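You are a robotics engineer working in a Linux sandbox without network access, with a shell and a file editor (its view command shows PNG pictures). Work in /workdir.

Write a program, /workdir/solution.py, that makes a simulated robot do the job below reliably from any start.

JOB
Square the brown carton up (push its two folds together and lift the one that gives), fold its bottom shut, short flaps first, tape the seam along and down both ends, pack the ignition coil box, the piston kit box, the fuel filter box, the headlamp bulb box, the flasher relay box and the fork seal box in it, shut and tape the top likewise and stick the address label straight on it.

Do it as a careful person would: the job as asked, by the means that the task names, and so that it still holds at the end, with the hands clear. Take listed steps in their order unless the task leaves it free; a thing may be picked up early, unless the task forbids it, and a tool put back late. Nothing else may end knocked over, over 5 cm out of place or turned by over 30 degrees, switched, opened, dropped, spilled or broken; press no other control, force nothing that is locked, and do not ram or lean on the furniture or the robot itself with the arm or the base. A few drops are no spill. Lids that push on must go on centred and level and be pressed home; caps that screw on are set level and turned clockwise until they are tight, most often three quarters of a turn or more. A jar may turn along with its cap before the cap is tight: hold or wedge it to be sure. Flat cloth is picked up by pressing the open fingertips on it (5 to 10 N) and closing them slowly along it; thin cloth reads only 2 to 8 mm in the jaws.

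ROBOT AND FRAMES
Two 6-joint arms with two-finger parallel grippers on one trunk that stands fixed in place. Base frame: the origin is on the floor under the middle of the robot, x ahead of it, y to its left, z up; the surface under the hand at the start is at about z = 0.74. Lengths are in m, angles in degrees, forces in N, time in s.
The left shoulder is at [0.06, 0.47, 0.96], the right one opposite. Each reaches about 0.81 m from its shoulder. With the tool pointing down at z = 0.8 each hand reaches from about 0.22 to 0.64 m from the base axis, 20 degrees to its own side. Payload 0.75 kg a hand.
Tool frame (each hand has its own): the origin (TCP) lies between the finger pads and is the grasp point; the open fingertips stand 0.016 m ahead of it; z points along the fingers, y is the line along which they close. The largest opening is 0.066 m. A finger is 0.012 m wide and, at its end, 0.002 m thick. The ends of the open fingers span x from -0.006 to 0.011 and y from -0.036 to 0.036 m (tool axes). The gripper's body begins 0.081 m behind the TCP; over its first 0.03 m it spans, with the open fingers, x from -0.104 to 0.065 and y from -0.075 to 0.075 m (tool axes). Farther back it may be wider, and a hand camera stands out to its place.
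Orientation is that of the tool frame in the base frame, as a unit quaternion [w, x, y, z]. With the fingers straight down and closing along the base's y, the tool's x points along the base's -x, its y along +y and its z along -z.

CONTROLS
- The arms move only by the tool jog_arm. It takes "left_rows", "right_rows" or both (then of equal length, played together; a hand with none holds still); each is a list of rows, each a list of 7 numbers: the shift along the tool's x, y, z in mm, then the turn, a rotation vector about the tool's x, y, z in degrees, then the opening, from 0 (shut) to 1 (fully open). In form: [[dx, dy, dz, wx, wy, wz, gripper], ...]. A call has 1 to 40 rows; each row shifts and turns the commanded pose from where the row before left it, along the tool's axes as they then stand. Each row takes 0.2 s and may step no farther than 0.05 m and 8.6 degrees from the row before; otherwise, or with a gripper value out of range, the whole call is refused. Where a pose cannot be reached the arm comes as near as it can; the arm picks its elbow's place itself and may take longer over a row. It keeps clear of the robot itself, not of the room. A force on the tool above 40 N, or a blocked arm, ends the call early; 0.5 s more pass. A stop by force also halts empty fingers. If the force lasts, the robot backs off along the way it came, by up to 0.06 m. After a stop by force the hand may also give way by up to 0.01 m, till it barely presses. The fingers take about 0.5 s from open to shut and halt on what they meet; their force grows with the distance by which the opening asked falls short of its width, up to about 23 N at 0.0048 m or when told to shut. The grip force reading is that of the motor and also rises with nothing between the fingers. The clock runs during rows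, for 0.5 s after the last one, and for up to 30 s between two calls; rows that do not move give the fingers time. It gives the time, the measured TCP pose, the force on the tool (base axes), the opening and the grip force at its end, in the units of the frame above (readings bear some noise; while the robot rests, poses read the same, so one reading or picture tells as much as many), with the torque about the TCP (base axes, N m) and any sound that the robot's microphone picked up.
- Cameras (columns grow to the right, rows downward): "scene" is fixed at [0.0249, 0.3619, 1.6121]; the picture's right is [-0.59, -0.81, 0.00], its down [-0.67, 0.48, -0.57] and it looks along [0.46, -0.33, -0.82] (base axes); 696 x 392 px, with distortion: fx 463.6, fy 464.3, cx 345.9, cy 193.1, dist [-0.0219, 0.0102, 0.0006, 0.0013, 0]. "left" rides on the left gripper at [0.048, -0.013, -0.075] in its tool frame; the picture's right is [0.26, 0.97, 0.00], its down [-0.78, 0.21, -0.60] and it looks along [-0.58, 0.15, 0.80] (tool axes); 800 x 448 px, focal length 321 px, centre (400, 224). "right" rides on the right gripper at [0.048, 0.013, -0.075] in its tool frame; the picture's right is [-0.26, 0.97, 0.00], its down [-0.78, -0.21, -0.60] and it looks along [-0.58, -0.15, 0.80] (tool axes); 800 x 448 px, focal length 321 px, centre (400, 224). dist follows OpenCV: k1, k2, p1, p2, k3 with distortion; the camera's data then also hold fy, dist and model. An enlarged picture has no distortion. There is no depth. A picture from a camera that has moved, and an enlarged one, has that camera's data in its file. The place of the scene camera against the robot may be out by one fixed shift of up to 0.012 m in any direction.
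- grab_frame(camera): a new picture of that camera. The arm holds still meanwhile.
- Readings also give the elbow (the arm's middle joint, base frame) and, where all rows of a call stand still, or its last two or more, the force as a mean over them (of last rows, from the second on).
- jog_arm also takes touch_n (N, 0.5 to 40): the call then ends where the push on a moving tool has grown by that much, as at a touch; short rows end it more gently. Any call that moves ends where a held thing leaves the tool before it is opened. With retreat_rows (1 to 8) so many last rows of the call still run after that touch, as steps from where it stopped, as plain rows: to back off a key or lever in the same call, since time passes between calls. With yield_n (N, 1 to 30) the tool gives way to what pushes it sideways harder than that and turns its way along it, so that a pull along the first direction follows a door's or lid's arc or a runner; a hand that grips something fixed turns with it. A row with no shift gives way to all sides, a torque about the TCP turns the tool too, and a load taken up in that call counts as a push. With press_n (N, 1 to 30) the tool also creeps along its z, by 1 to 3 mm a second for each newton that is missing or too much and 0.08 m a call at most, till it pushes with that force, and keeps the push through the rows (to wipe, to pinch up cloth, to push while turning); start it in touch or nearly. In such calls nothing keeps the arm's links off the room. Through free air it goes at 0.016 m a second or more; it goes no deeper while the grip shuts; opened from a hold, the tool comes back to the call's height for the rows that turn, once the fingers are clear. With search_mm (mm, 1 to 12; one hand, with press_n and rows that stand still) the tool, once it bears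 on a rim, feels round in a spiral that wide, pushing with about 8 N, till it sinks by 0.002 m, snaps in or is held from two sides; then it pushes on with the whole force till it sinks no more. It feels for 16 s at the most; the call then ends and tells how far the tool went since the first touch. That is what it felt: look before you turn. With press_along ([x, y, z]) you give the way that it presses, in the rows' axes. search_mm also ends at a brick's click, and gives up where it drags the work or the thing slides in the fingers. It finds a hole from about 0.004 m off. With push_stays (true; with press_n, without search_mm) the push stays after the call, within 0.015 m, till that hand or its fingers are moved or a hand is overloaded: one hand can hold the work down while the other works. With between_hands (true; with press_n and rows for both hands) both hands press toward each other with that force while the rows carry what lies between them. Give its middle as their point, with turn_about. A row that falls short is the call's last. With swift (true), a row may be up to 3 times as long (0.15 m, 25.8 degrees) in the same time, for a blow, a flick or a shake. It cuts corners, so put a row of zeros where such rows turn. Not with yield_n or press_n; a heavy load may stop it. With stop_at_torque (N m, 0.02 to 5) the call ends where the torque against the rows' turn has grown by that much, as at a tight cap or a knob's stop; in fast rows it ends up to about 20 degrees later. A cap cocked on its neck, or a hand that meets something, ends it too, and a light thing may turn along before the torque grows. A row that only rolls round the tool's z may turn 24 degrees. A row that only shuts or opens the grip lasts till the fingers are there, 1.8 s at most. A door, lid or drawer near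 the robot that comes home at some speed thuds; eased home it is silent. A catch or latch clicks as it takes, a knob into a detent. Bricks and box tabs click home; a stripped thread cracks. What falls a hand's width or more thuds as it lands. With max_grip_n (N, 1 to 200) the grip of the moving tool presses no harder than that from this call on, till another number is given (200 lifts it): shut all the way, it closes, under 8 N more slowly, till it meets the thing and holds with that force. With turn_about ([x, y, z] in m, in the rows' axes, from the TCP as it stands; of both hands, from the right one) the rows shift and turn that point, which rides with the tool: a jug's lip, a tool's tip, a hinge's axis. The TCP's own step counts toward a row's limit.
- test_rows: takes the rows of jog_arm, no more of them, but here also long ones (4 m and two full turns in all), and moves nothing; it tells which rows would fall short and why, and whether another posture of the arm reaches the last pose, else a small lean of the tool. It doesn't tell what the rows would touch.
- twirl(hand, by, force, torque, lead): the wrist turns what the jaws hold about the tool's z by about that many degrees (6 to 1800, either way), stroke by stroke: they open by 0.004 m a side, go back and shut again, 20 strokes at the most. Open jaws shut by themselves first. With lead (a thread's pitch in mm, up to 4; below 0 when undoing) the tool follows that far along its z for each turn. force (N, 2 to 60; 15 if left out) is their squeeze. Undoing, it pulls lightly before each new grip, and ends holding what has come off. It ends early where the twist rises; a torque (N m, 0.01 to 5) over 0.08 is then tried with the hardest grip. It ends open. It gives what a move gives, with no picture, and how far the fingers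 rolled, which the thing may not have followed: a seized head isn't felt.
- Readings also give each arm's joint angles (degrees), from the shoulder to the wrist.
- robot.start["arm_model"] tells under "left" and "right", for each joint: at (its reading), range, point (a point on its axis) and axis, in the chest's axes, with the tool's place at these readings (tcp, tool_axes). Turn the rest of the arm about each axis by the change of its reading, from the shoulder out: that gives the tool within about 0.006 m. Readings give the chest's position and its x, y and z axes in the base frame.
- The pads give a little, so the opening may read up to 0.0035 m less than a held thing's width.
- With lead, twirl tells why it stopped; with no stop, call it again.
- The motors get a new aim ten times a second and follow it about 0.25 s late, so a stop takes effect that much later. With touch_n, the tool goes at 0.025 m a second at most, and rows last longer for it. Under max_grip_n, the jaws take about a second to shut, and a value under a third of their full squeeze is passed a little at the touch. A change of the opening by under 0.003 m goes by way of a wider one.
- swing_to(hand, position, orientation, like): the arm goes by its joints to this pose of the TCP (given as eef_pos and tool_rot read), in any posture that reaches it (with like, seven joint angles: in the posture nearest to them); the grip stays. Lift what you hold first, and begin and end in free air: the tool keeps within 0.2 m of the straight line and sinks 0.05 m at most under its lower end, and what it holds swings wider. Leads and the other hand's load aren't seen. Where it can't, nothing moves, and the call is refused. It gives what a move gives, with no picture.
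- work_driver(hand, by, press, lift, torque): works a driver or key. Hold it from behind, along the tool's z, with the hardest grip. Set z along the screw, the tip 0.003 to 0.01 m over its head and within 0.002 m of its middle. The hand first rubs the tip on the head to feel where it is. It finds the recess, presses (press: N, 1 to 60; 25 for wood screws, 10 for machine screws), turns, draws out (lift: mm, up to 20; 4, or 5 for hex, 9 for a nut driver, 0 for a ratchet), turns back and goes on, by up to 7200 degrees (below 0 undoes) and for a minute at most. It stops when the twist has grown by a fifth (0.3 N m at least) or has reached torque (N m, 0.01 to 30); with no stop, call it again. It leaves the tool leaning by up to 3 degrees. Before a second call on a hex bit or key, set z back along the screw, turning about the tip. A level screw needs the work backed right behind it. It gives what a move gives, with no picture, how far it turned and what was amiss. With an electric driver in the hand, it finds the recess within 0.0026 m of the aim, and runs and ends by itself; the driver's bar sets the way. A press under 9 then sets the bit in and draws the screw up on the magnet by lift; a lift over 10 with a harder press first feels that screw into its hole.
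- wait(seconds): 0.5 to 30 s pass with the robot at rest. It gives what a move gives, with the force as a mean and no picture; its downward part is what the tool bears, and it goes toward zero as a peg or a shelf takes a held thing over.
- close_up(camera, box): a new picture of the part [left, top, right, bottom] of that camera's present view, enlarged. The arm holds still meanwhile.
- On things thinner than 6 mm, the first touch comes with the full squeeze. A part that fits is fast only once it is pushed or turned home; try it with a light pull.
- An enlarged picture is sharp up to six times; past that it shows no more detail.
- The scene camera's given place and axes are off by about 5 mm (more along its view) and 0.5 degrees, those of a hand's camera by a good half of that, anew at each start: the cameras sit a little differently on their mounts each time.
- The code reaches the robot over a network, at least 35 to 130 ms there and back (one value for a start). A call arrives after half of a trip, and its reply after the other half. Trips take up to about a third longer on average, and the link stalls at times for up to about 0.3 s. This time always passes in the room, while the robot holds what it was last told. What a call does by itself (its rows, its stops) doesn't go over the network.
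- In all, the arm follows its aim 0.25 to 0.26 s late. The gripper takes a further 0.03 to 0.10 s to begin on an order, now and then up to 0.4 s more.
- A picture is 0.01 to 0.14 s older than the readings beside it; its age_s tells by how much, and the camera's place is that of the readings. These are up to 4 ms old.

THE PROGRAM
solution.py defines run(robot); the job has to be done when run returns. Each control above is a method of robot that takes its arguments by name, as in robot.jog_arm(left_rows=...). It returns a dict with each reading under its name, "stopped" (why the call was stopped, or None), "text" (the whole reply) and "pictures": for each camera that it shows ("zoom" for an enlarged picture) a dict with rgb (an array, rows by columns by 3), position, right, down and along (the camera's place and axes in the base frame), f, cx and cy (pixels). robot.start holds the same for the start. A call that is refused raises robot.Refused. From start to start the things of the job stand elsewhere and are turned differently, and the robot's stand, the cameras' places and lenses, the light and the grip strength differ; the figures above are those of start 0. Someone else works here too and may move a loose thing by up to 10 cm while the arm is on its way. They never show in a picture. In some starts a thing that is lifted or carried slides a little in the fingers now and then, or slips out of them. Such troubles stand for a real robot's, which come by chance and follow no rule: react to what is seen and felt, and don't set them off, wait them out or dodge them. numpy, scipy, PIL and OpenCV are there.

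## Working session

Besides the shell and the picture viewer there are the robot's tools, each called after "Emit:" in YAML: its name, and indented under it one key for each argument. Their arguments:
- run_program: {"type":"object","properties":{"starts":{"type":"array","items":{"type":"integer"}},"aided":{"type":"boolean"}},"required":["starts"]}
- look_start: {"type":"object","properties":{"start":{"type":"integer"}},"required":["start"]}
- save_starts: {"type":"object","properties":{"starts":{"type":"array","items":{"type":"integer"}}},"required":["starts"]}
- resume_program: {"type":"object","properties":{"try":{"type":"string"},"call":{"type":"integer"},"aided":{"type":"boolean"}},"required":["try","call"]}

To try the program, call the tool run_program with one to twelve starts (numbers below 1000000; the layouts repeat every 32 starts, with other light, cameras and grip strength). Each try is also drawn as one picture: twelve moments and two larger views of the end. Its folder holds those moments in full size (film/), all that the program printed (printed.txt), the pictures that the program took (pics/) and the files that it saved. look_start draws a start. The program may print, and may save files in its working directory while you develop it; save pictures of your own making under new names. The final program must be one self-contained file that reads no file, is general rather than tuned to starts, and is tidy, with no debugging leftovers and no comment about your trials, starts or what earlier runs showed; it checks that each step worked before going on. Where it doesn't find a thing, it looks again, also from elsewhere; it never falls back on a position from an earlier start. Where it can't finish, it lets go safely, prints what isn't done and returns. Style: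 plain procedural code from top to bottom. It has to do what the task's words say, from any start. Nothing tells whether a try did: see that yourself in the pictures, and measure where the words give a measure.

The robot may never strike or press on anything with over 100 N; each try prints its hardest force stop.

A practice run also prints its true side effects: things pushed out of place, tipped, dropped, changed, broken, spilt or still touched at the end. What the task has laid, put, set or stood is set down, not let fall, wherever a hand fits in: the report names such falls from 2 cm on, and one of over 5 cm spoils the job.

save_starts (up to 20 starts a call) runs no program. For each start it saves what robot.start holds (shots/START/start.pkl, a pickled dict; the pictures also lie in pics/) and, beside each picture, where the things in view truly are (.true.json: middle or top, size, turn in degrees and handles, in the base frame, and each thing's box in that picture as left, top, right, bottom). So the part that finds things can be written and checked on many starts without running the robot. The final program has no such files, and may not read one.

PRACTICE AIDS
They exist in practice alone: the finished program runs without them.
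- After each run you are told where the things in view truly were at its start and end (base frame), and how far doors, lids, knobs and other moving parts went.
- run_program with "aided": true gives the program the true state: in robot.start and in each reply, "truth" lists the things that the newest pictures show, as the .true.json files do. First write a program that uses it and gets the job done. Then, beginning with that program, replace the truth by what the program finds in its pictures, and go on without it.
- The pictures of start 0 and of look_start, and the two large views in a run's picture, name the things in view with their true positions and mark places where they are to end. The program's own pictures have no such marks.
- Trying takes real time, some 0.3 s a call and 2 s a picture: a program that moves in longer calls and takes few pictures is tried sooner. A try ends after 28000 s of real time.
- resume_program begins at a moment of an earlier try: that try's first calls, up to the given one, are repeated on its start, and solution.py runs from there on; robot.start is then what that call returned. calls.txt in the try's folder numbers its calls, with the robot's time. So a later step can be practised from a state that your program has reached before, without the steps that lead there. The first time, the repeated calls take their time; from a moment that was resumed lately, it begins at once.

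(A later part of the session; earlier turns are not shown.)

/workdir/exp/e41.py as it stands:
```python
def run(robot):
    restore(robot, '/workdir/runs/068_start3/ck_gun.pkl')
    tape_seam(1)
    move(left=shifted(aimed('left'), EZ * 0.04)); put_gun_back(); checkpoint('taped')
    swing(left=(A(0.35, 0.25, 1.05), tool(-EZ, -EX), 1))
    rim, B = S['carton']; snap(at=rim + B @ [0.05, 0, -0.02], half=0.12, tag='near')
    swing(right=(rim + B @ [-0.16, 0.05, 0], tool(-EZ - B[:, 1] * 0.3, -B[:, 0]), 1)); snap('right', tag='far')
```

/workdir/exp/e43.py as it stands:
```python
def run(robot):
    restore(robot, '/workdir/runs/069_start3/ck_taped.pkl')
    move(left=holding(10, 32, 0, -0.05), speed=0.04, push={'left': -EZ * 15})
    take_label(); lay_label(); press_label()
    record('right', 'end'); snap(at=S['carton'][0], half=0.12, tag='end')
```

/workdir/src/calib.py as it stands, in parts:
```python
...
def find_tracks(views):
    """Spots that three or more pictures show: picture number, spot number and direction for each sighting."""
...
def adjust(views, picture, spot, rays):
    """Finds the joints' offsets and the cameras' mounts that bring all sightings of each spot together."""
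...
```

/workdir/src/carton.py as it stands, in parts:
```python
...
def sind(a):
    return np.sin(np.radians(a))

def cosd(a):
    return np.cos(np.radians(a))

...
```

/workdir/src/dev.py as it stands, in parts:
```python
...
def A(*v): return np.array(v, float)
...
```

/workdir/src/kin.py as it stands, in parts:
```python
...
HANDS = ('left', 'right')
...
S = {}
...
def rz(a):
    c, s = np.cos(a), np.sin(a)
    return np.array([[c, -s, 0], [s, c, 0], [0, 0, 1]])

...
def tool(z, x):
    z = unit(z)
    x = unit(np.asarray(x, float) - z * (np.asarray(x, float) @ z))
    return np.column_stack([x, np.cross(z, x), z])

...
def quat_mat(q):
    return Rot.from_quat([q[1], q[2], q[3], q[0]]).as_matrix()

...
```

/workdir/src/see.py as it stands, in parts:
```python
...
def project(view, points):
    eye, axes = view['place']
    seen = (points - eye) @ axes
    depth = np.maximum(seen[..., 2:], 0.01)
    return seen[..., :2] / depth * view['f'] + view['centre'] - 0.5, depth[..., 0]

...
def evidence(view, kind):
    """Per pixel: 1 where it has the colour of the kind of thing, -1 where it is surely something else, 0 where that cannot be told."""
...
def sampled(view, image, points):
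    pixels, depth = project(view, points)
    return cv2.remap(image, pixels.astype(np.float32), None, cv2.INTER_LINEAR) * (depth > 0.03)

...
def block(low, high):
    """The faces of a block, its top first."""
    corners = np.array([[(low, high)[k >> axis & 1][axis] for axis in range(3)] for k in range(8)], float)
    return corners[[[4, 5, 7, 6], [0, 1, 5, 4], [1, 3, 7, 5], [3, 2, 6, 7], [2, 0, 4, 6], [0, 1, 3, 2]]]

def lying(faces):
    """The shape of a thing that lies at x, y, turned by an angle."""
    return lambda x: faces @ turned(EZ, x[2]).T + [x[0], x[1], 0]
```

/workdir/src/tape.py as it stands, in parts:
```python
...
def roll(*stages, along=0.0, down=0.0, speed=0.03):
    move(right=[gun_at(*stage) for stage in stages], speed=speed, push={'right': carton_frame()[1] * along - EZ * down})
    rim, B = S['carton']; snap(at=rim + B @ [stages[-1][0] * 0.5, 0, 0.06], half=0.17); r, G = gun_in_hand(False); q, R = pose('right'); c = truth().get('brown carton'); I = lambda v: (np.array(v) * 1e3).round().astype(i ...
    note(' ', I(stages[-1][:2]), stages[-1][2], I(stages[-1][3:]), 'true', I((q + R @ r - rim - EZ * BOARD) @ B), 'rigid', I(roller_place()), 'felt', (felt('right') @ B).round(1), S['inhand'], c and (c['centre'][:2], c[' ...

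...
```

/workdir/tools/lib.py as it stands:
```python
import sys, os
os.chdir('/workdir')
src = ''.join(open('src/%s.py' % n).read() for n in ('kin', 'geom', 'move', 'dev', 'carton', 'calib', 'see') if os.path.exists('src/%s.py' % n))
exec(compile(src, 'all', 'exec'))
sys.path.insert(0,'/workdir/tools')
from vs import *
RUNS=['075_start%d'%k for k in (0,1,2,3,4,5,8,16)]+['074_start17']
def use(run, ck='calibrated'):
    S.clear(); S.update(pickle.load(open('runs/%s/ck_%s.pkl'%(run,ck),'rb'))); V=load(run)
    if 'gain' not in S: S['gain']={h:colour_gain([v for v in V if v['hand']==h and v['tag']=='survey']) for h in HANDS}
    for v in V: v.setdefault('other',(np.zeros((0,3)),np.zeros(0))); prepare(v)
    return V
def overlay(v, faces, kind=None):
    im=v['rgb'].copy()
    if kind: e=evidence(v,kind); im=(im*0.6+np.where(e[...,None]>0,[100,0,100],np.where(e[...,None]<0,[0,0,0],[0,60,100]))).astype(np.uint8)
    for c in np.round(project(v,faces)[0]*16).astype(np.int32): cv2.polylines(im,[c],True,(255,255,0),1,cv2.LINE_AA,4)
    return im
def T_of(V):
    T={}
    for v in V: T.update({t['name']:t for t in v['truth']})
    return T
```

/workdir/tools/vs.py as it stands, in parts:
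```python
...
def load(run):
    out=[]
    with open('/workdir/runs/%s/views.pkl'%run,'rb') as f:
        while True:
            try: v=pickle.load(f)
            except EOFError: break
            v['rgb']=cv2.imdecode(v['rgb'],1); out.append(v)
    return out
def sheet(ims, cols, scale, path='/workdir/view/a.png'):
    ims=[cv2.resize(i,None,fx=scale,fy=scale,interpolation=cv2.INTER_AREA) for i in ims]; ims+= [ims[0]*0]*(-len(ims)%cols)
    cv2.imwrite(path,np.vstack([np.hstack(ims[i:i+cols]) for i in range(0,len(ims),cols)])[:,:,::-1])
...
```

```bash
cd /workdir && cat exp/lib0.py; cat exp/e50.py; cat tools/vs.py tools/m.sh tools/lg.sh; cat tools/mock.py; ls tools
```

```text
sind = lambda a: np.sin(np.radians(a))
cosd = lambda a: np.cos(np.radians(a))
def frame():
    T = truth(); c = T.get('brown carton')
    if c is None:
        t = T.get('front bottom flap')
        c = S['seen']['brown carton']
    yaw = np.radians(c['yaw']); u = A(np.cos(yaw), np.sin(yaw), 0)
    return A(*c['centre'][:2], 0.74), u, np.cross(EZ, u)
def slide(goal, yaw=-90):
    c, u, v = frame(); g = A(*goal, 0.74); ug = A(cosd(yaw), sind(yaw), 0); vg = np.cross(EZ, ug)
    R = tool([0.35, 0, -1], [-1, 0, 0])
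    at = lambda c, u, v, z: dict(left=tip_pose(c - u * 0.05 - v * 0.03 + EZ * z, R), right=tip_pose(c + u * 0.19 - v * 0.03 + EZ * (z + 0.003), R))
    move(**at(c, u, v, 0.04)); move(**at(c, u, v, 0.006), speed=0.04)
    d = g - c; d = d + unit(d) * 0.006
    move(**at(c + d, ug, vg, 0.006), speed=0.06)
    move(**{h: (aimed(h)[0] + EZ * 0.08, R) for h in HANDS}, speed=0.1)
    if MOCK(): S['robot'].truth[0]['centre'][:2] = goal; S['robot'].truth[0]['yaw'] = yaw
    move(left=(A(0.36, 0.25, 0.9), DOWN))
    snap(); carton_state()
def arc(P, u, v, vr, lean=22):
    RR = tool(-u * sind(lean) - EZ * cosd(lean), -v); side = int(np.sign(RR[:, 1] @ u))
    return lambda a, z: tip_pose(P(a, vr, z), RR, side)
def cs():
    T = truth(); c = T.get('brown carton'); w = [180 - t['now'] if 'back' in n else t['now'] for n, t in T.items() if 'wall' in n and 'now' in t]
    return 'c%s th%s' % (c and (c['centre'], c['yaw'], c['tilt']), w[:1])
def st(tag, hands=HANDS):
    r = S['reply']
    note(tag, ' '.join('%s e%s F%s' % (h[0], np.round((pose(h)[0] - aimed(h)[0]) * 1e3).astype(int), np.round(r[h + '_force']).astype(int)) for h in hands), cs())
def run(robot):
    begin(Counting(robot)); truth()
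    for h in HANDS: resync(h)
    if MOCK():
        global adjust, find_tracks
        find_tracks = lambda v: (); adjust = lambda v: np.full(24, 50); S['ba'] = dict(x=np.zeros(60))
    S['tag'] = 'survey'; calibrate(); checkpoint('calibrated')
    T = S['seen']; c = A(*T['brown carton']['centre']); yaw = T['brown carton']['yaw']; c = c + A(cosd(yaw), sind(yaw), 0) * 0.075
    S['tag'] = 'flat'
    look_at('left', c, c + [-0.08, 0.08, 0.32]); park('left')
    look_at('right', c, c + [-0.08, -0.08, 0.32])
    S['tag'] = 'gun'
    look_at('right', A(0.4, -0.31, 0.76), A(0.36, -0.31, 1.03))
    g = S['seen'].get('red tape gun')
    if g:
        S['gun place'] = A(*g['handles'][0]), rz(np.radians(g['yaw'])); S['tag'] = 'gunhover'
        swing(right=(*about_the_nose(0, A(*IN_JAWS), 0.1), 1)); take_picture('right')
    S['tag'] = 'label'
    look_at('right', A(0.48, -0.48, 0.8), A(0.4, -0.42, 1.03))
    l = S['seen'].get('address label')
    if l:
        m, al = A(*l['centre']), A(-sind(l['yaw']), cosd(l['yaw']), 0); S['tag'] = 'labelhover'
        try: swing(right=pinching(m, al, 35, -0.026, 0.06, 1)); take_picture('right')
        except Trouble as e: note('label', e)
    park('right')
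    S['tag'] = 'tray'
    look_at('left', A(0.46, 0.3, 0.76), A(0.38, 0.3, 1.05))
    for name in BOXES:
        t = S['seen'][name]; S['tag'] = name; yaw = np.radians(t['yaw']); middle = A(*t['centre'])
        (length, width, height), (u, n, floor) = BOXES[name]; B = rz(np.radians(138))
        axes = max((rz(yaw), rz(yaw + np.pi)), key=lambda a: a[:, 0] @ (-B[:, 1] * np.sign(n) - EX * 0.9))
        try: swing(left=(middle + EZ * 0.07 + axes @ [abs(n) - 0.025, 0, height / 2 + 0.002], axes @ tool([-sind(25), 0, -cosd(25)], EX), 1)); take_picture('left')
        except Trouble as e: note(name, e)
    park('left'); snap()
import pickle, sys, cv2, numpy as np
def load(run):
    out=[]
    with open('/workdir/runs/%s/views.pkl'%run,'rb') as f:
        while True:
            try: v=pickle.load(f)
            except EOFError: break
            v['rgb']=cv2.imdecode(v['rgb'],1); out.append(v)
    return out
def sheet(ims, cols, scale, path='/workdir/view/a.png'):
    ims=[cv2.resize(i,None,fx=scale,fy=scale,interpolation=cv2.INTER_AREA) for i in ims]; ims+= [ims[0]*0]*(-len(ims)%cols)
    cv2.imwrite(path,np.vstack([np.hstack(ims[i:i+cols]) for i in range(0,len(ims),cols)])[:,:,::-1])
def tagged(v,i=''):
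    im=v['rgb'].copy(); cv2.putText(im,'%s %s %s'%(i,v['hand'][0],v['tag']),(5,30),0,1,(255,255,0),2); return im
if __name__=='__main__':
    V=load(sys.argv[1]); idx=eval(sys.argv[2]) if len(sys.argv)>2 else range(len(V))
    sheet([tagged(V[i],i) for i in idx], int(sys.argv[3]) if len(sys.argv)>3 else 6, float(sys.argv[4]) if len(sys.argv)>4 else 0.35)
#!/bin/bash
for s in "$@"; do python3 /workdir/tools/mock.py $s 2>&1 | grep -E "WARN|mock ok|Error|test line" | awk '/^WARN/{k=$0; sub(/^WARN call [0-9]+ /,"",k); sub(/\|.*/,"",k); gsub(/[-0-9]/,"",k); if(seen[k]++>=2) next} {print}' | cut -c1-420; done
#!/bin/bash
awk '/SOUND/{s=s" "$4$5$6; next} {print $0, s; s=""}' /workdir/runs/$1/log.txt | grep -v "${2:-@@@}" | cut -c1-${3:-170}
"""Kinematics-only stand-in for the robot: catches crashes and unreachable poses in experiment scripts."""
import sys, os, runpy, json, pickle, io, contextlib
sys.path.insert(0,'/workdir/src')
from kin import *
exec(open('/workdir/src/geom.py').read())
S['load']={h:np.zeros((0,4)) for h in HANDS}
class Mock:
    class Refused(Exception): pass
    def __init__(s, start=0):
        s.start=pickle.load(open(f'/workdir/shots/{start}/start.pkl','rb'))
        s.truth=json.load(open(f'/workdir/shots/{start}/pics/000_scene.true.json'))['things']+[dict(name='red tape gun',centre=[0.425,-0.278,0.769],yaw=3.0,tilt=0,handles=[[0.333,-0.301,0.769]])]
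        s.start['truth']=s.truth; s.t=0; s.n=0; s.g={h:1 for h in HANDS}
        s.T={h:(np.array(s.start[h+'_eef_pos']),quat_mat(s.start[h+'_tool_rot'])) for h in HANDS}; s.q={h:read_joints(h,s.start) for h in HANDS}
    def rep(s):
        r=dict(stopped=None,text='',t=s.t,truth=s.truth,pictures={})
        for h in HANDS:
            q=ik(h,*s.T[h],s.q[h]); s.q[h]=s.q[h] if q is None else q
            r[h+'_eef_pos']=list(s.T[h][0]); r[h+'_tool_rot']=Rot.from_matrix(s.T[h][1]).as_quat()[[3,0,1,2]].tolist()
            r[h+'_joint angles']=np.insert(np.degrees(s.q[h]*JOINT_SIGN[h])+[0,0,90,0,0,0],2,0).tolist()
            r[h+'_force']=[0,0,0]; r[h+'_wrist_torque']=[0,0,0]; r[h+'_grip_width']=max(0.02,s.g[h]*0.066); r[h+'_grasp_force']=0
        return r
    def jog_arm(s,left_rows=None,right_rows=None,**k):
        s.n+=1; worst={}
        for i in range(len(left_rows or right_rows)):
          for h,rows in zip(HANDS,(left_rows,right_rows)):
            if rows:
                r=rows[i]
                assert np.linalg.norm(r[:3])<=50 and np.linalg.norm(r[3:6])<=8.6 and 0<=r[6]<=1 and len(rows)<=40
                p,R=s.T[h]; s.T[h]=(p+R@np.array(r[:3])/1000,R@rotvec(np.radians(r[3:6]))); s.g[h]=r[6]
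                q=ik(h,*s.T[h],s.q[h]); 
                if q is None: worst[h+' reach']=-1; continue
                worst[h+' jump']=min(worst.get(h+' jump',99),35-np.degrees(np.abs(q-s.q[h]).max())); s.q[h]=q
          B={h:spheres(h,s.q[h],s.g[h]*0.066) for h in HANDS}
          v={'hands':1e3*(np.linalg.norm(B['left'][0][:,None]-B['right'][0][None],axis=2)-B['left'][1][:,None]-B['right'][1][None]).min()-8,
             'elbow':1e3*(chain('right',s.q['right'])[2][2][1]+0.53)}
          for h in HANDS:
              c,r=B[h]; body=np.ones(len(r),bool); body[[0,1,4,5]]=False
              v[h+' table']=1e3*(c[body,2]-r[body]-0.742).min(); v[h+' body']=1e3*(np.hypot(np.maximum(c[:,0]-0.2,0),np.maximum(c[:,2]-0.81,0))-r-0.008).min(); v[h+' stretch']=1e3*(0.596-np.linalg.norm(chain(h,s.q[h])[2][3]-SHOULDER[h])); v[h+' limit']=margin(s.q[h])-1; v[h+' q5']=abs(np.degrees(s.q[h][4]))-8
          for name,(c0,R0,half) in getattr(s,'obst',{}).items():
              for h in HANDS:
                  c,r=B[h]; body=np.ones(len(r),bool); body[[0,1,4,5]]=False
                  v[h+' '+name]=1e3*(np.linalg.norm(np.maximum(np.abs((c[body]-c0)@R0)-half,0),axis=1)-r[body]).min()
          for k_,x in v.items(): worst[k_]=min(worst.get(k_,1e9),x)
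        bad={k_:round(float(x)) for k_,x in worst.items() if x<0}
        if bad:
            import traceback
            fr=[f for f in traceback.extract_stack() if 'solution' in f.filename and f.name not in ('send','play','move','swing','grip','settle','call','roll','press_long_flap')]
            print('WARN call',s.n,bad,'|',fr[-1].name,fr[-1].line[:70],file=sys.stderr)
        s.t+=0.6+0.2*len(left_rows or right_rows); return s.rep()
    def swing_to(s,hand,position,orientation,like=None):
        s.T[hand]=(np.array(position),quat_mat(orientation))
        if like: s.q[hand]=read_joints(hand,{hand+'_joint angles':like})
        return s.rep()
    def wait(s,seconds): s.t+=seconds; return s.rep()
    def grab_frame(s,camera): return dict(pictures={camera:pickle.load(open('/workdir/shots/0/start.pkl','rb'))['pictures'][camera]},truth=s.truth)
    def close_up(s,camera,box): return dict(pictures={'zoom':s.grab_frame(camera)['pictures'][camera]},truth=s.truth)
if __name__=='__main__':
    os.makedirs('/tmp/mock',exist_ok=True); os.chdir('/tmp/mock')
    m=Mock(int(sys.argv[1]) if len(sys.argv)>1 else 0); buf=io.StringIO()
    try:
        with contextlib.redirect_stdout(buf): runpy.run_path('/workdir/solution.py')['run'](m)
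        print('mock ok, t=%.0f'%m.t)
    except Exception:
        import traceback; e=sys.exc_info(); print('Error',repr(e[1])[:200],[(f.name,f.line[:70]) for f in traceback.extract_tb(e[2]) if 'solution' in f.filename and f.name not in ('send','play','move','swing','grip','settle','route','run')][-2:])
ba0.py
cal1.py
design.py
fit0.py
kin0.py
kp.py
kp2.py
lag.py
lag2.py
lag3.py
lag4.py
lag5.py
lag6.py
lg.sh
lib.py
m.sh
mk.sh
mock.py
montage.py
out.sh
show.sh
topdown.py
vs.py
```

View /workdir/start0/pics/000_scene.png

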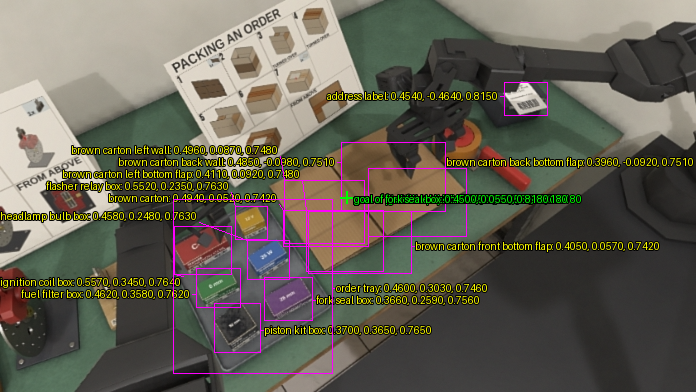

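```bash
cd /workdir && cat > /tmp/t1.py <<'E'
exec(open('/workdir/tools/lib.py').read())
import json
for k in range(20):
    s=pickle.load(open('shots/%d/start.pkl'%k,'rb')); T={t['name']:t for t in json.load(open('shots/%d/pics/000_scene.true.json'%k))['things']}
    c=T['brown carton']; print(k,s['chest position'],np.round(s['chest axes'],3)[0],c['centre'],c['yaw'],'tray',T.get('order tray',{}).get('centre'),T.get('order tray',{}).get('yaw'))
for run in RUNS:
    V=use(run); V=[v for v in V if v['tag']=='survey']
    T=T_of(V)
    S['offset']={h:np.zeros(6) for h in HANDS}
    s=pickle.load(open('shots/%s/start.pkl'%run.split('start')[1],'rb'))
    for h in HANDS:
        p,R=np.array(s[h+'_eef_pos']),quat_mat(s[h+'_tool_rot']); pic=s['pictures'][h]
        S['mount'][h]=R.T@(pic['position']-p),R.T@tool(pic['along'],pic['right'])
    t0=time.time(); adjust(V,*find_tracks(V)); P=S['ba']['points'][S['ba']['good']]
    m=(abs(P[:,2]-0.74)<0.015)&(P[:,0]>0.27)&(P[:,0]<0.6)
    lab=(abs(P[:,2]-0.815)<0.02)&(P[:,1]<-0.4)&(P[:,0]<0.62)
    print(run,len(P),m.sum(),np.percentile(P[m,2],[10,25,50,75,90]).round(4),'label',lab.sum(),lab.sum() and np.median(P[lab,2]).round(4),'%.1fs'%(time.time()-t0))
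E
python3 /tmp/t1.py
```

```text
0 [-0.0001, -0.0, 0.9597] [1. 0. 0.] [0.494, 0.052, 0.742] -93.0 tray [0.46, 0.303, 0.746] -92.0
1 [0.0001, -0.0, 0.9599] [1. 0. 0.] [0.46, 0.05, 0.742] -90.0 tray [0.457, 0.309, 0.746] -98.0
2 [-0.0, 0.0, 0.9598] [1. 0. 0.] [0.52, 0.006, 0.742] 173.0 tray [0.491, 0.288, 0.746] -94.0
3 [0.0, -0.0001, 0.9601] [1. 0. 0.] [0.426, 0.034, 0.742] -91.0 tray [0.438, 0.315, 0.746] -96.0
4 [0.0, 0.0002, 0.9599] [1. 0. 0.] [0.435, 0.054, 0.742] -103.0 tray [0.494, 0.312, 0.746] -89.0
5 [0.0001, 0.0, 0.9601] [1. 0. 0.] [0.41, 0.05, 0.742] -90.0 tray [0.432, 0.295, 0.746] -89.0
6 [0.0001, -0.0001, 0.96] [1. 0. 0.] [0.46, 0.05, 0.742] -90.0 tray None None
7 [-0.0001, 0.0, 0.9601] [1. 0. 0.] [0.46, 0.05, 0.742] -90.0 tray [0.449, 0.299, 0.746] -93.0
8 [-0.0003, -0.0001, 0.9601] [1. 0. 0.] [0.476, 0.053, 0.742] -89.0 tray [0.442, 0.3, 0.746] -92.0
9 [0.0001, -0.0002, 0.96] [1. 0. 0.] [0.477, 0.055, 0.742] -95.0 tray [0.432, 0.311, 0.746] -95.0
10 [0.0, 0.0, 0.96] [1. 0. 0.] [0.418, 0.053, 0.742] -94.0 tray [0.495, 0.312, 0.746] -95.0
11 [0.0001, 0.0, 0.9601] [1. 0. 0.] [0.414, 0.055, 0.742] -92.0 tray [0.465, 0.311, 0.746] -88.0
12 [0.0001, 0.0, 0.9601] [1. 0. 0.] [0.463, -0.002, 0.742] -100.0 tray [0.475, 0.258, 0.746] -90.0
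13 [-0.0, 0.0001, 0.9599] [1. 0. 0.] [0.453, 0.053, 0.742] -101.0 tray [0.48, 0.306, 0.746] -89.0
14 [-0.0, -0.0001, 0.9601] [1. 0. 0.] [0.48, 0.046, 0.742] -103.0 tray [0.459, 0.307, 0.746] -92.0
15 [-0.0001, -0.0001, 0.9599] [1. 0. 0.] [0.434, 0.054, 0.742] -91.0 tray [0.458, 0.31, 0.746] -87.0
16 [-0.0002, 0.0, 0.9601] [1. 0. 0.] [0.396, -0.008, 0.742] 2.0 tray None None
17 [-0.0001, 0.0001, 0.96] [1. 0. 0.] [0.46, 0.05, 0.742] -90.0 tray [0.372, 0.325, 0.746] -1.0
18 [-0.0, -0.0001, 0.9603] [1. 0. 0.] [0.46, 0.05, 0.742] -90.0 tray [0.418, 0.297, 0.746] -90.0
19 [0.0002, -0.0003, 0.9601] [1. 0. 0.] [0.456, 0.054, 0.742] -88.0 tray [0.419, 0.313, 0.746] -85.0
075_start0 551 49 [0.743 0.748 0.751 0.753 0.754] label 9 0.8131 3.6s
075_start1 482 64 [0.744 0.747 0.749 0.751 0.753] label 3 0.8153 4.3s
075_start2 710 54 [0.746 0.748 0.751 0.752 0.753] label 7 0.8154 5.7s
075_start3 634 53 [0.743 0.746 0.749 0.752 0.754] label 6 0.817 5.2s
075_start4 787 42 [0.745 0.748 0.752 0.754 0.754] label 9 0.8167 5.2s
075_start5 412 29 [0.743 0.743 0.746 0.75  0.753] label 3 0.8176 3.1s
075_start8 886 85 [0.744 0.748 0.75  0.752 0.753] label 7 0.8124 5.8s
075_start16 654 37 [0.745 0.747 0.75  0.753 0.754] label 12 0.8152 3.9s
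074_start17 718 41 [0.746 0.749 0.752 0.753 0.754] label 8 0.8222 5.6s
```

```bash
cd /workdir && cat > /tmp/t2.py <<'E'
exec(open('/workdir/tools/lib.py').read())
ims=[]
for run in RUNS[:1]+RUNS[3:4]+RUNS[6:9]:
    V=use(run); T=T_of(V)
    for name in ('piston kit box','flasher relay box'):
        c=A(*T[name]['centre'])+[0,0,0.02]
        for v in [V[0]]+[v for v in V if v['tag'] in ('tray',name)]+[V[4]]:
            if len(ims)%8>=4*(1+(name!='piston kit box')) : continue
            px,d=project(v,c); r=0.06*v['f']/d
            M=np.array([[80/r,0,80-px[0]*80/r],[0,80/r,80-px[1]*80/r]])
            ims.append(cv2.warpAffine(np.clip(v['rgb']*S['gain'][v['hand']]*1.3,0,255).astype(np.uint8),M,(160,160),flags=cv2.INTER_CUBIC))
        while len(ims)%4: ims.append(ims[0]*0)
sheet(ims,8,1)
E
python3 /tmp/t2.py
```

```text
(no output)
```

View /workdir/view/a.png

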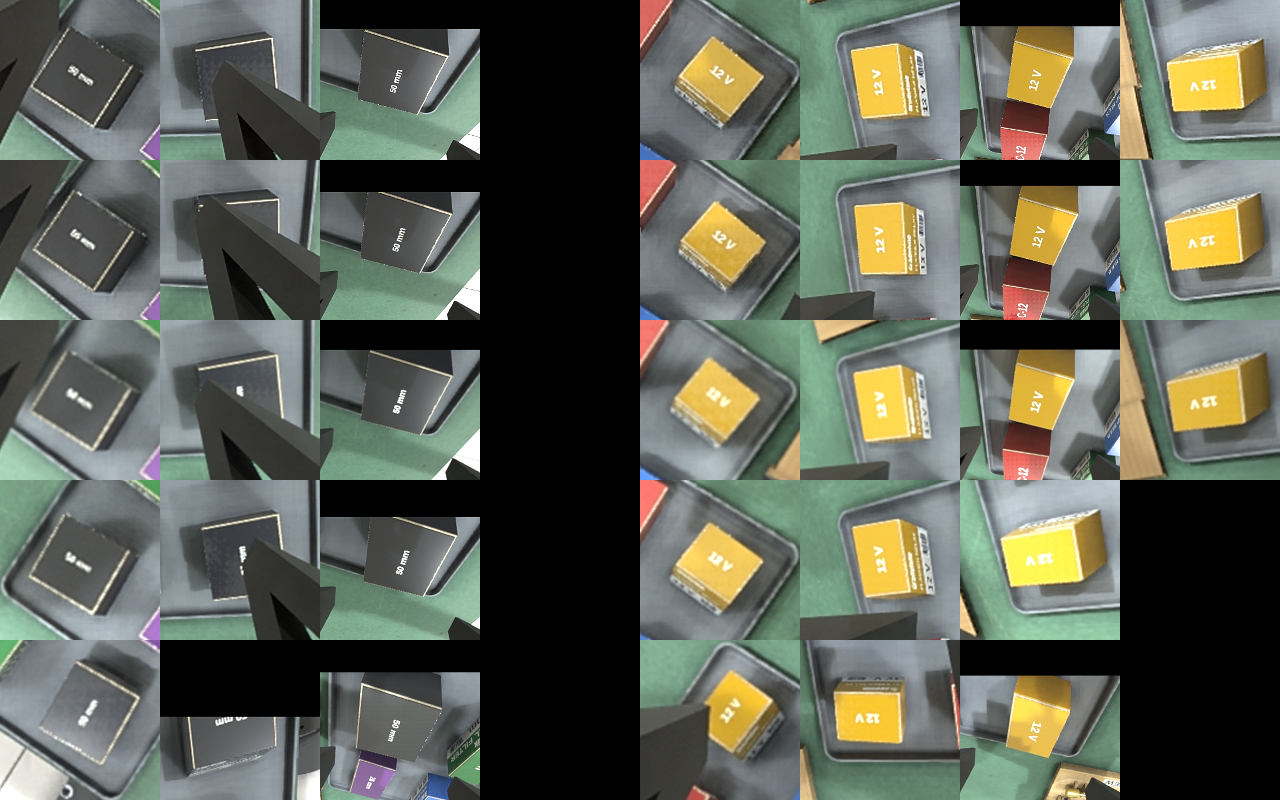

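```bash
cd /workdir && cat > /tmp/box.py <<'E'
COL={'piston kit box':'black','fuel filter box':'green','flasher relay box':'yellow','headlamp bulb box':'blue','ignition coil box':'red','fork seal box':'purple'}
SIZE={'piston kit box':(0.058,0.055,0.042),'fuel filter box':(0.07,0.036,0.036),'flasher relay box':(0.05,0.04,0.038),'headlamp bulb box':(0.068,0.038,0.038),'ignition coil box':(0.095,0.05,0.04),'fork seal box':(0.08,0.044,0.024)}
def find_top(views, kind, length, width, height, around, within, cell=0.0012, debug=False):
    half = int((within + length) / cell)
    way = np.arange(-half, half + 1) * cell
    grid = np.stack(np.broadcast_arrays(around[0] + way, around[1] + way[:, None], height), axis=-1)
    total, weights = 0, 0.3
    for v in views:
        weight = sampled(v, v['free'].astype(np.float32), grid) * (np.abs(v['place'][0][2] - height) / np.linalg.norm(grid - v['place'][0], axis=-1) ** 3) ** 2
        weight = cv2.erode(weight.astype(np.float32), np.ones((5, 5)))
        rgb = np.log(sampled(v, v['rgb'], grid).astype(np.float32) * S['gain'][v['hand']].astype(np.float32) + 25)
        gx, gy = (cv2.Sobel(rgb, cv2.CV_32F, *d) for d in ((1, 0), (0, 1)))
        J = cv2.GaussianBlur(np.dstack([(gx * gx).sum(2), (gy * gy).sum(2), (gx * gy).sum(2)]), (0, 0), 0.8)
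        J /= J[..., :1] + J[..., 1:2] + 0.5
        pale = rgb.min(axis=2); pale = np.clip((pale - cv2.morphologyEx(pale, cv2.MORPH_OPEN, np.ones((7, 7)))) / 0.4, 0, 1)
        total = total + weight[..., None] * np.dstack([J[..., 0] - J[..., 1], 2 * J[..., 2], sampled(v, evidence(v, kind), grid), pale]); weights = weights + weight
    laid = (total / weights[..., None]).astype(np.float32)
    a, b = round(length / cell / 2), round(width / cell / 2)
    found = []
    for yaw in range(0, 180, 2):
        M = cv2.getRotationMatrix2D((half, half), yaw, 1)
        c, s, colour, pale = cv2.split(cv2.warpAffine(laid, M, laid.shape[:2]))
        across = c * float(cosd(2 * yaw)) + s * float(sind(2 * yaw))
        ends, sides = cv2.blur(across, (1, 2 * b - 3)), cv2.blur(-across, (2 * a - 3, 1))
        rims = np.stack([np.roll(ends, k, 1) for k in (a, -a)] + [np.roll(sides, k, 0) for k in (b, -b)])
        inside = cv2.blur(colour, (2 * a - 1, 2 * b - 1))
        text = cv2.blur(pale, (17, 5)) - cv2.blur(pale, (2 * a - 7, 2 * b - 7))
        match = rims.mean(0) + 0.5 * rims.min(0) + 0.7 * inside + 1.5 * np.minimum(text, 0.35)
        _, value, _, at = cv2.minMaxLoc(match)
        found.append((value, *(around[:2] + (cv2.invertAffineTransform(M) @ [*at, 1] - half) * cell), yaw, rims[:, at[1], at[0]].mean(), rims[:, at[1], at[0]].min(), inside[at[::-1]], text[at[::-1]]))
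    return np.array(max(found))
E
cat > /tmp/t3.py <<'E'
exec(open('/workdir/tools/lib.py').read()); exec(open('/tmp/box.py').read())
for run in RUNS:
    V=use(run); T=T_of(V); out=[]
    for name in COL:
        t=T[name]; c=A(*t['centre']); L,W,H=SIZE[name]; row=COL[name][:3]
        for views,within in (([v for v in V if v['tag']=='tray']+[V[0]],0.12),([v for v in V if v['tag']==name],0.06)):
            if not views: continue
            t0=time.time(); r=find_top(views,COL[name],L,W,0.744+H,c+[0.01,0.01,0],within); dt=time.time()-t0
            row+=' | %3.0f %3.0f %3.0f s%.1f'%(*((r[1:3]-c[:2])*1e3),(r[3]-t['yaw']+90)%180-90,r[0])
        out.append(row)
    print(run,'%.1f'%dt); print('   '+'   '.join(out[:3])+'\n   '+'   '.join(out[3:]))
E
python3 /tmp/t3.py
```

```text
Traceback (most recent call last):
  File "/tmp/t3.py", line 8, in <module>
    t0=time.time(); r=find_top(views,COL[name],L,W,0.744+H,c+[0.01,0.01,0],within); dt=time.time()-t0
                      ~~~~~~~~^^^^^^^^^^^^^^^^^^^^^^^^^^^^^^^^^^^^^^^^^^^^^^^^^^^^
  File "<string>", line 11, in find_top
  File "all", line 719, in sampled
ValueError: operands could not be broadcast together with shapes (297,297,3) (297,297) 
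```

```bash
cd /workdir && python3 - <<'E'
s=open('src/see.py').read()
s=s.replace("""    return cv2.remap(image, pixels.astype(np.float32), None, cv2.INTER_LINEAR) * (depth > 0.03)""","""    return cv2.remap(image, np.where(depth[..., None] > 0.03, pixels, -9).astype(np.float32), None, cv2.INTER_LINEAR)""")
open('src/see.py','w').write(s)
E
python3 /tmp/t3.py
```

```text
075_start0 0.1
   bla |   3   1   0 s1.5 |   2   0   0 s1.9   gre |   3  -0  -1 s2.2 |   3  -3   1 s1.7   yel |   3   1   0 s2.2 |   4   1  -2 s2.3
   blu |   3   2  -1 s2.4 |   4  -1  -1 s1.7   red |   3   0   0 s2.4 |   1   1   4 s1.3   pur |   3   1   0 s2.4 |   3  -0   0 s1.4
075_start1 0.1
   bla |   1  -4   2 s1.9 |   2  -0   0 s1.5   gre |   2  -3  -1 s2.2 |   2  -6   3 s1.5   yel |   1  -2   0 s2.2 |   1  -1   2 s2.0
   blu |   2  -1   1 s2.3 |   2  -3   1 s1.6   red |   1  -4   0 s2.5 |   3  -3   0 s1.4   pur |   2  -2   0 s2.1 |   2  -3   0 s1.3
075_start2 0.1
   bla | -15  18   2 s2.0 |   5  14   2 s0.8   gre |   4  -4  -1 s2.1 |   4  -9   1 s1.6   yel |   5  -4  -2 s1.9
   blu |   4  -3   1 s2.3 |   4  -4   1 s1.6   red |   5  -4   0 s2.4 |   5  -5   0 s1.4   pur |   4  -4   0 s2.4 |   4  -5   0 s1.4
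075_start3 0.1
   bla |   2  -7   4 s1.8 |   0  -2   2 s1.8   gre |   1  -2   1 s2.3 |  -0  -3   1 s1.6   yel |   1  -1   0 s2.2 |   1  -2   2 s2.3
   blu |   1  -0  -1 s2.4 |   1  -0  -1 s1.6   red |   1  -1   0 s2.4 |   0   3   2 s1.3   pur |   1   0   0 s2.3 |   1   0   2 s1.4
075_start4 0.1
   bla |  -1   4   1 s1.9 |  -3   3  -1 s1.5   gre |  -0   1  -2 s2.1 |  -1  -0   0 s1.5   yel |   1   1  -3 s1.8
   blu |   1   1   0 s2.3 |  -0  -0   0 s1.5   red |   1   4  -1 s2.3 |  -2  -0   1 s1.3   pur |  -1   2   1 s2.4 |  -1  -1   1 s1.3
075_start5 0.1
   bla |   4  -2  -1 s2.1 |   1  -0  -1 s1.5   gre |   2  -2   0 s2.3 |   3  -7   2 s1.8   yel |   2  -1  -1 s2.2 |   1  -1   1 s2.4
   blu |   2  -1   0 s2.4 |   1  -5   0 s1.9   red |   3  -1  -1 s2.4 |   1  -3   1 s1.4   pur |   3  -2   1 s2.4 |   3  -3   1 s1.4
075_start8 0.1
   bla |   1  -4   2 s1.9 |  -0  -0   2 s1.8   gre |  -0  -0   1 s2.2 |   1  -4   1 s1.7   yel |   1   3   0 s2.1 |   2   2   0 s2.4
   blu |   1   1   1 s2.4 |   2   0  -1 s1.6   red |  -1   2   0 s2.4 |  -1   2   2 s1.4   pur |   1  -0   0 s2.3 |   1   1   2 s1.4
075_start16 0.1
   bla |  -2  -2   2 s2.1 |  -3  -0   0 s1.7   gre |  -1  -1  -1 s2.2 |  -2  -6   1 s1.6   yel |  -1  -1   0 s2.2
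   blu |  -1  -1  -1 s2.4 |  -1  -2  -1 s1.6   red |   0   0   0 s2.5 |  -1  -2   0 s1.4   pur |  -0  -1   0 s2.4 |  -2  -2   0 s1.3
074_start17 0.1
   bla |   8  -2  -1 s1.3 |  10  -1  -3 s1.7   gre |   8  -2   0 s2.0 |  12  -2   0 s2.1   yel |  10  -2  -1 s2.3 |  12  -4  -1 s2.4
   blu |   9  -3  -2 s2.3 |  12  -2   0 s2.1   red | -79 -157  89 s0.5 |  11  -3  -1 s1.5   pur |   8  -3  -1 s2.2 |  13  -3  -1 s1.5
```

```bash
cd /workdir && cat > /tmp/t4.py <<'E'
exec(open('/workdir/tools/lib.py').read())
ims=[]
for run in (RUNS[3],RUNS[0]):
    V=use(run); T=T_of(V); g=T['red tape gun']; print(g)
    h=A(*g['handles'][0]); G=rz(np.radians(g['yaw']))
    for v in [v for v in V if v['tag'] in('gun','gunhover')]:
        grid=h+np.stack(np.broadcast_arrays(np.arange(-0.09,0.29,0.0006),np.arange(0.11,-0.08,-0.0006)[:,None],0.013),-1)@G.T
        im=sampled(v,v['rgb'],grid); im=np.clip(im*S['gain'][v['hand']]*1.2,0,255).astype(np.uint8)
        for x in np.arange(-0.05,0.26,0.05):
            for y in np.arange(-0.05,0.11,0.05): cv2.circle(im,(int((x+0.09)/0.0006),int((0.11-y)/0.0006)),2,(0,255,255),-1)
        ims.append(im)
sheet(ims,2,1)
E
python3 /tmp/t4.py
```

```text
{'name': 'red tape gun', 'centre': [0.424, -0.328, 0.769], 'size': [0.307, 0.125, 0.058], 'yaw': 0.0, 'tilt': 0, 'foot_top_z': [0.74, 0.798], 'handles': [[0.33, -0.345, 0.769]]}
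{'name': 'red tape gun', 'centre': [0.425, -0.278, 0.769], 'size': [0.307, 0.125, 0.058], 'yaw': 3.0, 'tilt': 0, 'foot_top_z': [0.74, 0.798], 'handles': [[0.333, -0.301, 0.769]]}
```

View /workdir/view/a.png

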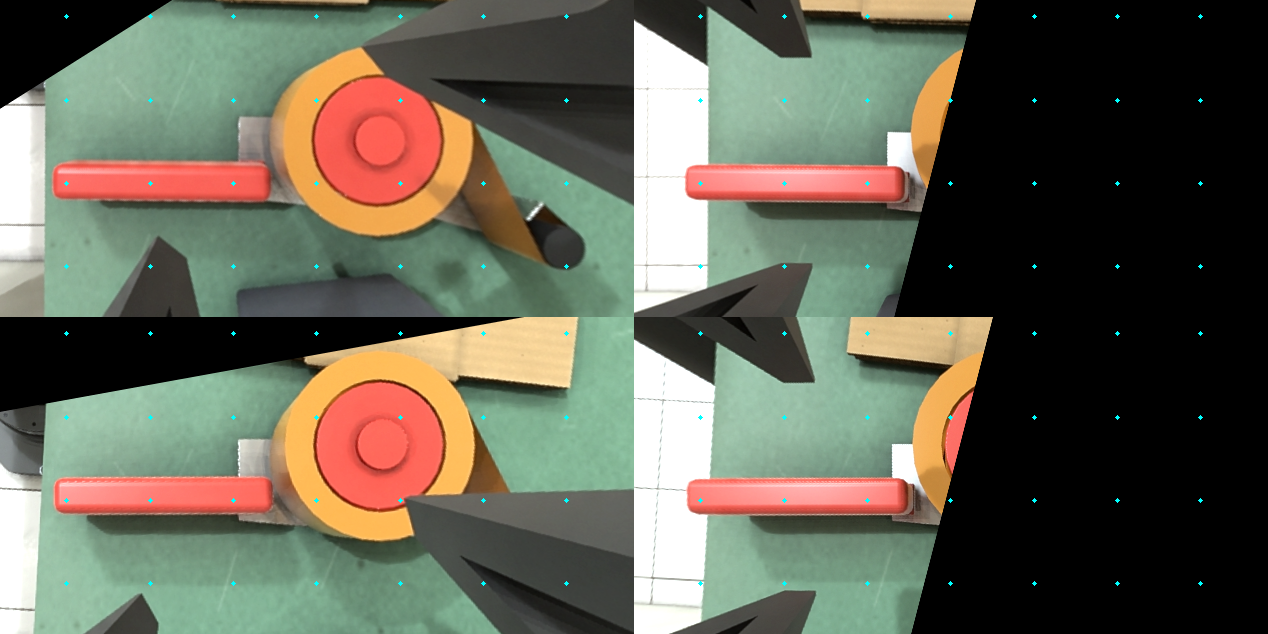

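```bash
cd /workdir && cat > /tmp/t5.py <<'E'
exec(open('/workdir/tools/lib.py').read()); exec(open('/tmp/box.py').read())
def disc(c, r, n=8):
    a=np.radians(np.arange(n)[:,None]*180/n+np.array([0,180/n,180,180+180/n]))
    return np.array(c)+np.stack([np.cos(a),np.sin(a),0*a],-1)*r
for run in RUNS:
    V=use(run); T=T_of(V); g=T['red tape gun']; h=A(*g['handles'][0])
    views=[v for v in V if v['tag'] in('gun','gunhover') or v['tag']=='survey' and v['hand']=='right']
    r=find_top([v for v in V if v['tag'] in('gun',)],'red',0.126,0.021,0.781,h,0.1)
    def shape(x):
        f=np.vstack([block([-x[3],-x[4],0.769-x[5]+x[10]],[x[3],x[4],0.769+x[5]+x[10]]),disc([x[6],x[7],x[8]],x[9])])
        return lying(f)(x)
    x,ag=fit(views,'red',shape,A(h[0]+0.007,h[1],g['yaw'],0.063,0.01,0.013,0.124,0.024,0.795,0.038,0),[.004,.004,2,.002,.002,.002,.003,.003,.003,.002,.002])
    print(run[4:],'top',((r[1:3]-h[:2])*1e3).round(),(r[3]-g['yaw']+90)%180-90,r[0].round(1),'fit',((x[:2]-h[:2])*1e3).round(1),(x[2]-g['yaw']).round(1),(x[3:]*1e3).round(1),round(ag,2))
E
python3 /tmp/t5.py
```

```text
start0 top [7. 3.] 1.0 1.7 fit [7.5 3.5] 1.2 [ 64.5  10.5  14.  125.6  24.6 795.5  37.1   1.8] 0.97
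start1 top [ 4. -3.] 1.0 1.5 fit [ 5.  -1.6] 0.3 [ 64.7  10.5  14.2 123.2  24.7 795.2  37.1  -1. ] 0.98
start2 top [ 4. -3.] 0.0 1.7 fit [ 5.  -1.7] 0.4 [ 64.7  10.7  13.7 123.6  25.1 795.2  36.9  -0.5] 0.98
start3 top [6. 0.] 0.0 1.7 fit [7.  0.2] -0.1 [ 64.5  10.5  14.8 124.   26.4 794.1  37.    0.4] 0.98
start4 top [6. 1.] 0.0 1.6 fit [6.5 0. ] 1.8 [ 64.3  10.5  14.5 125.1  24.4 795.6  37.2   0.9] 0.98
start5 top [ 5. -2.] 0.0 1.3 fit [ 7. -2.] 0.0 [ 64.5  10.6  13.4 122.7  27.  796.8  37.4   0.5] 0.97
start8 top [10.  1.] 1.0 1.8 fit [11.   0.5] 1.0 [ 64.9  10.8  13.7 123.8  26.3 793.3  37.   -0.8] 0.98
start16 top [5. 0.] 1.0 1.5 fit [5.9 0. ] 1.0 [ 64.9  10.5  14.1 124.   25.4 797.9  37.1   1.8] 0.98
start17 top [11. -2.] -1.0 1.6 fit [11.  -3.5] 0.3 [ 64.   11.   13.9 123.8  24.8 800.4  37.1   5. ] 0.97
```

```bash
cd /workdir && cat > /tmp/t6.py <<'E'
exec(open('/workdir/tools/lib.py').read())
ims=[]
for run in ('068_start3','069_start3'):
    with open('runs/%s/rec.pkl'%run,'rb') as f:
        while True:
            try: r=pickle.load(f)
            except EOFError: break
            im=cv2.imdecode(r['pic']['rgb'],1); cv2.putText(im,'%s %s %s'%(run[:3],r['cam'],r['tag']),(5,30),0,1,(255,255,0),2); ims.append(im)
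print(len(ims)); sheet(ims[:12],4,0.42)
E
python3 /tmp/t6.py; ls runs/068_start3 | head -30; ls runs/*/pics/*right*.png | awk -F/ '{print $2}' | uniq -c | tail -30
```

```text
17
calls.txt
ck_aside1.pkl
ck_gun.pkl
ck_shut.pkl
film
film.png
log.txt
pics
printed.txt
rec.pkl
s001_.jpg
s002_carry.jpg
s003_carry.jpg
s004_.jpg
s005_.jpg
s006_folded.jpg
s007_released.jpg
s008_.jpg
s009_folded.jpg
s010_released.jpg
s011_.jpg
s012_shorts_down.jpg
s013_out.jpg
s014_held.jpg
s015_.jpg
s016_.jpg
s017_.jpg
s018_.jpg
s019_gun.jpg
s020_.jpg
      1 051_start5
      1 052_start3
      2 052_start5
      2 055_start3
      1 056_start3
      1 057_start3
      1 069_start3
      8 071_start3
      7 072_start3
      1 073_start0
      1 073_start1
      1 073_start16
      1 073_start17
      1 073_start2
      1 073_start3
      1 073_start4
      1 073_start5
      1 073_start6
      1 073_start7
      1 073_start8
      1 073_start9
     18 074_start17
     18 075_start0
     18 075_start1
     18 075_start16
     18 075_start2
     18 075_start3
     18 075_start4
     18 075_start5
     18 075_start8
```

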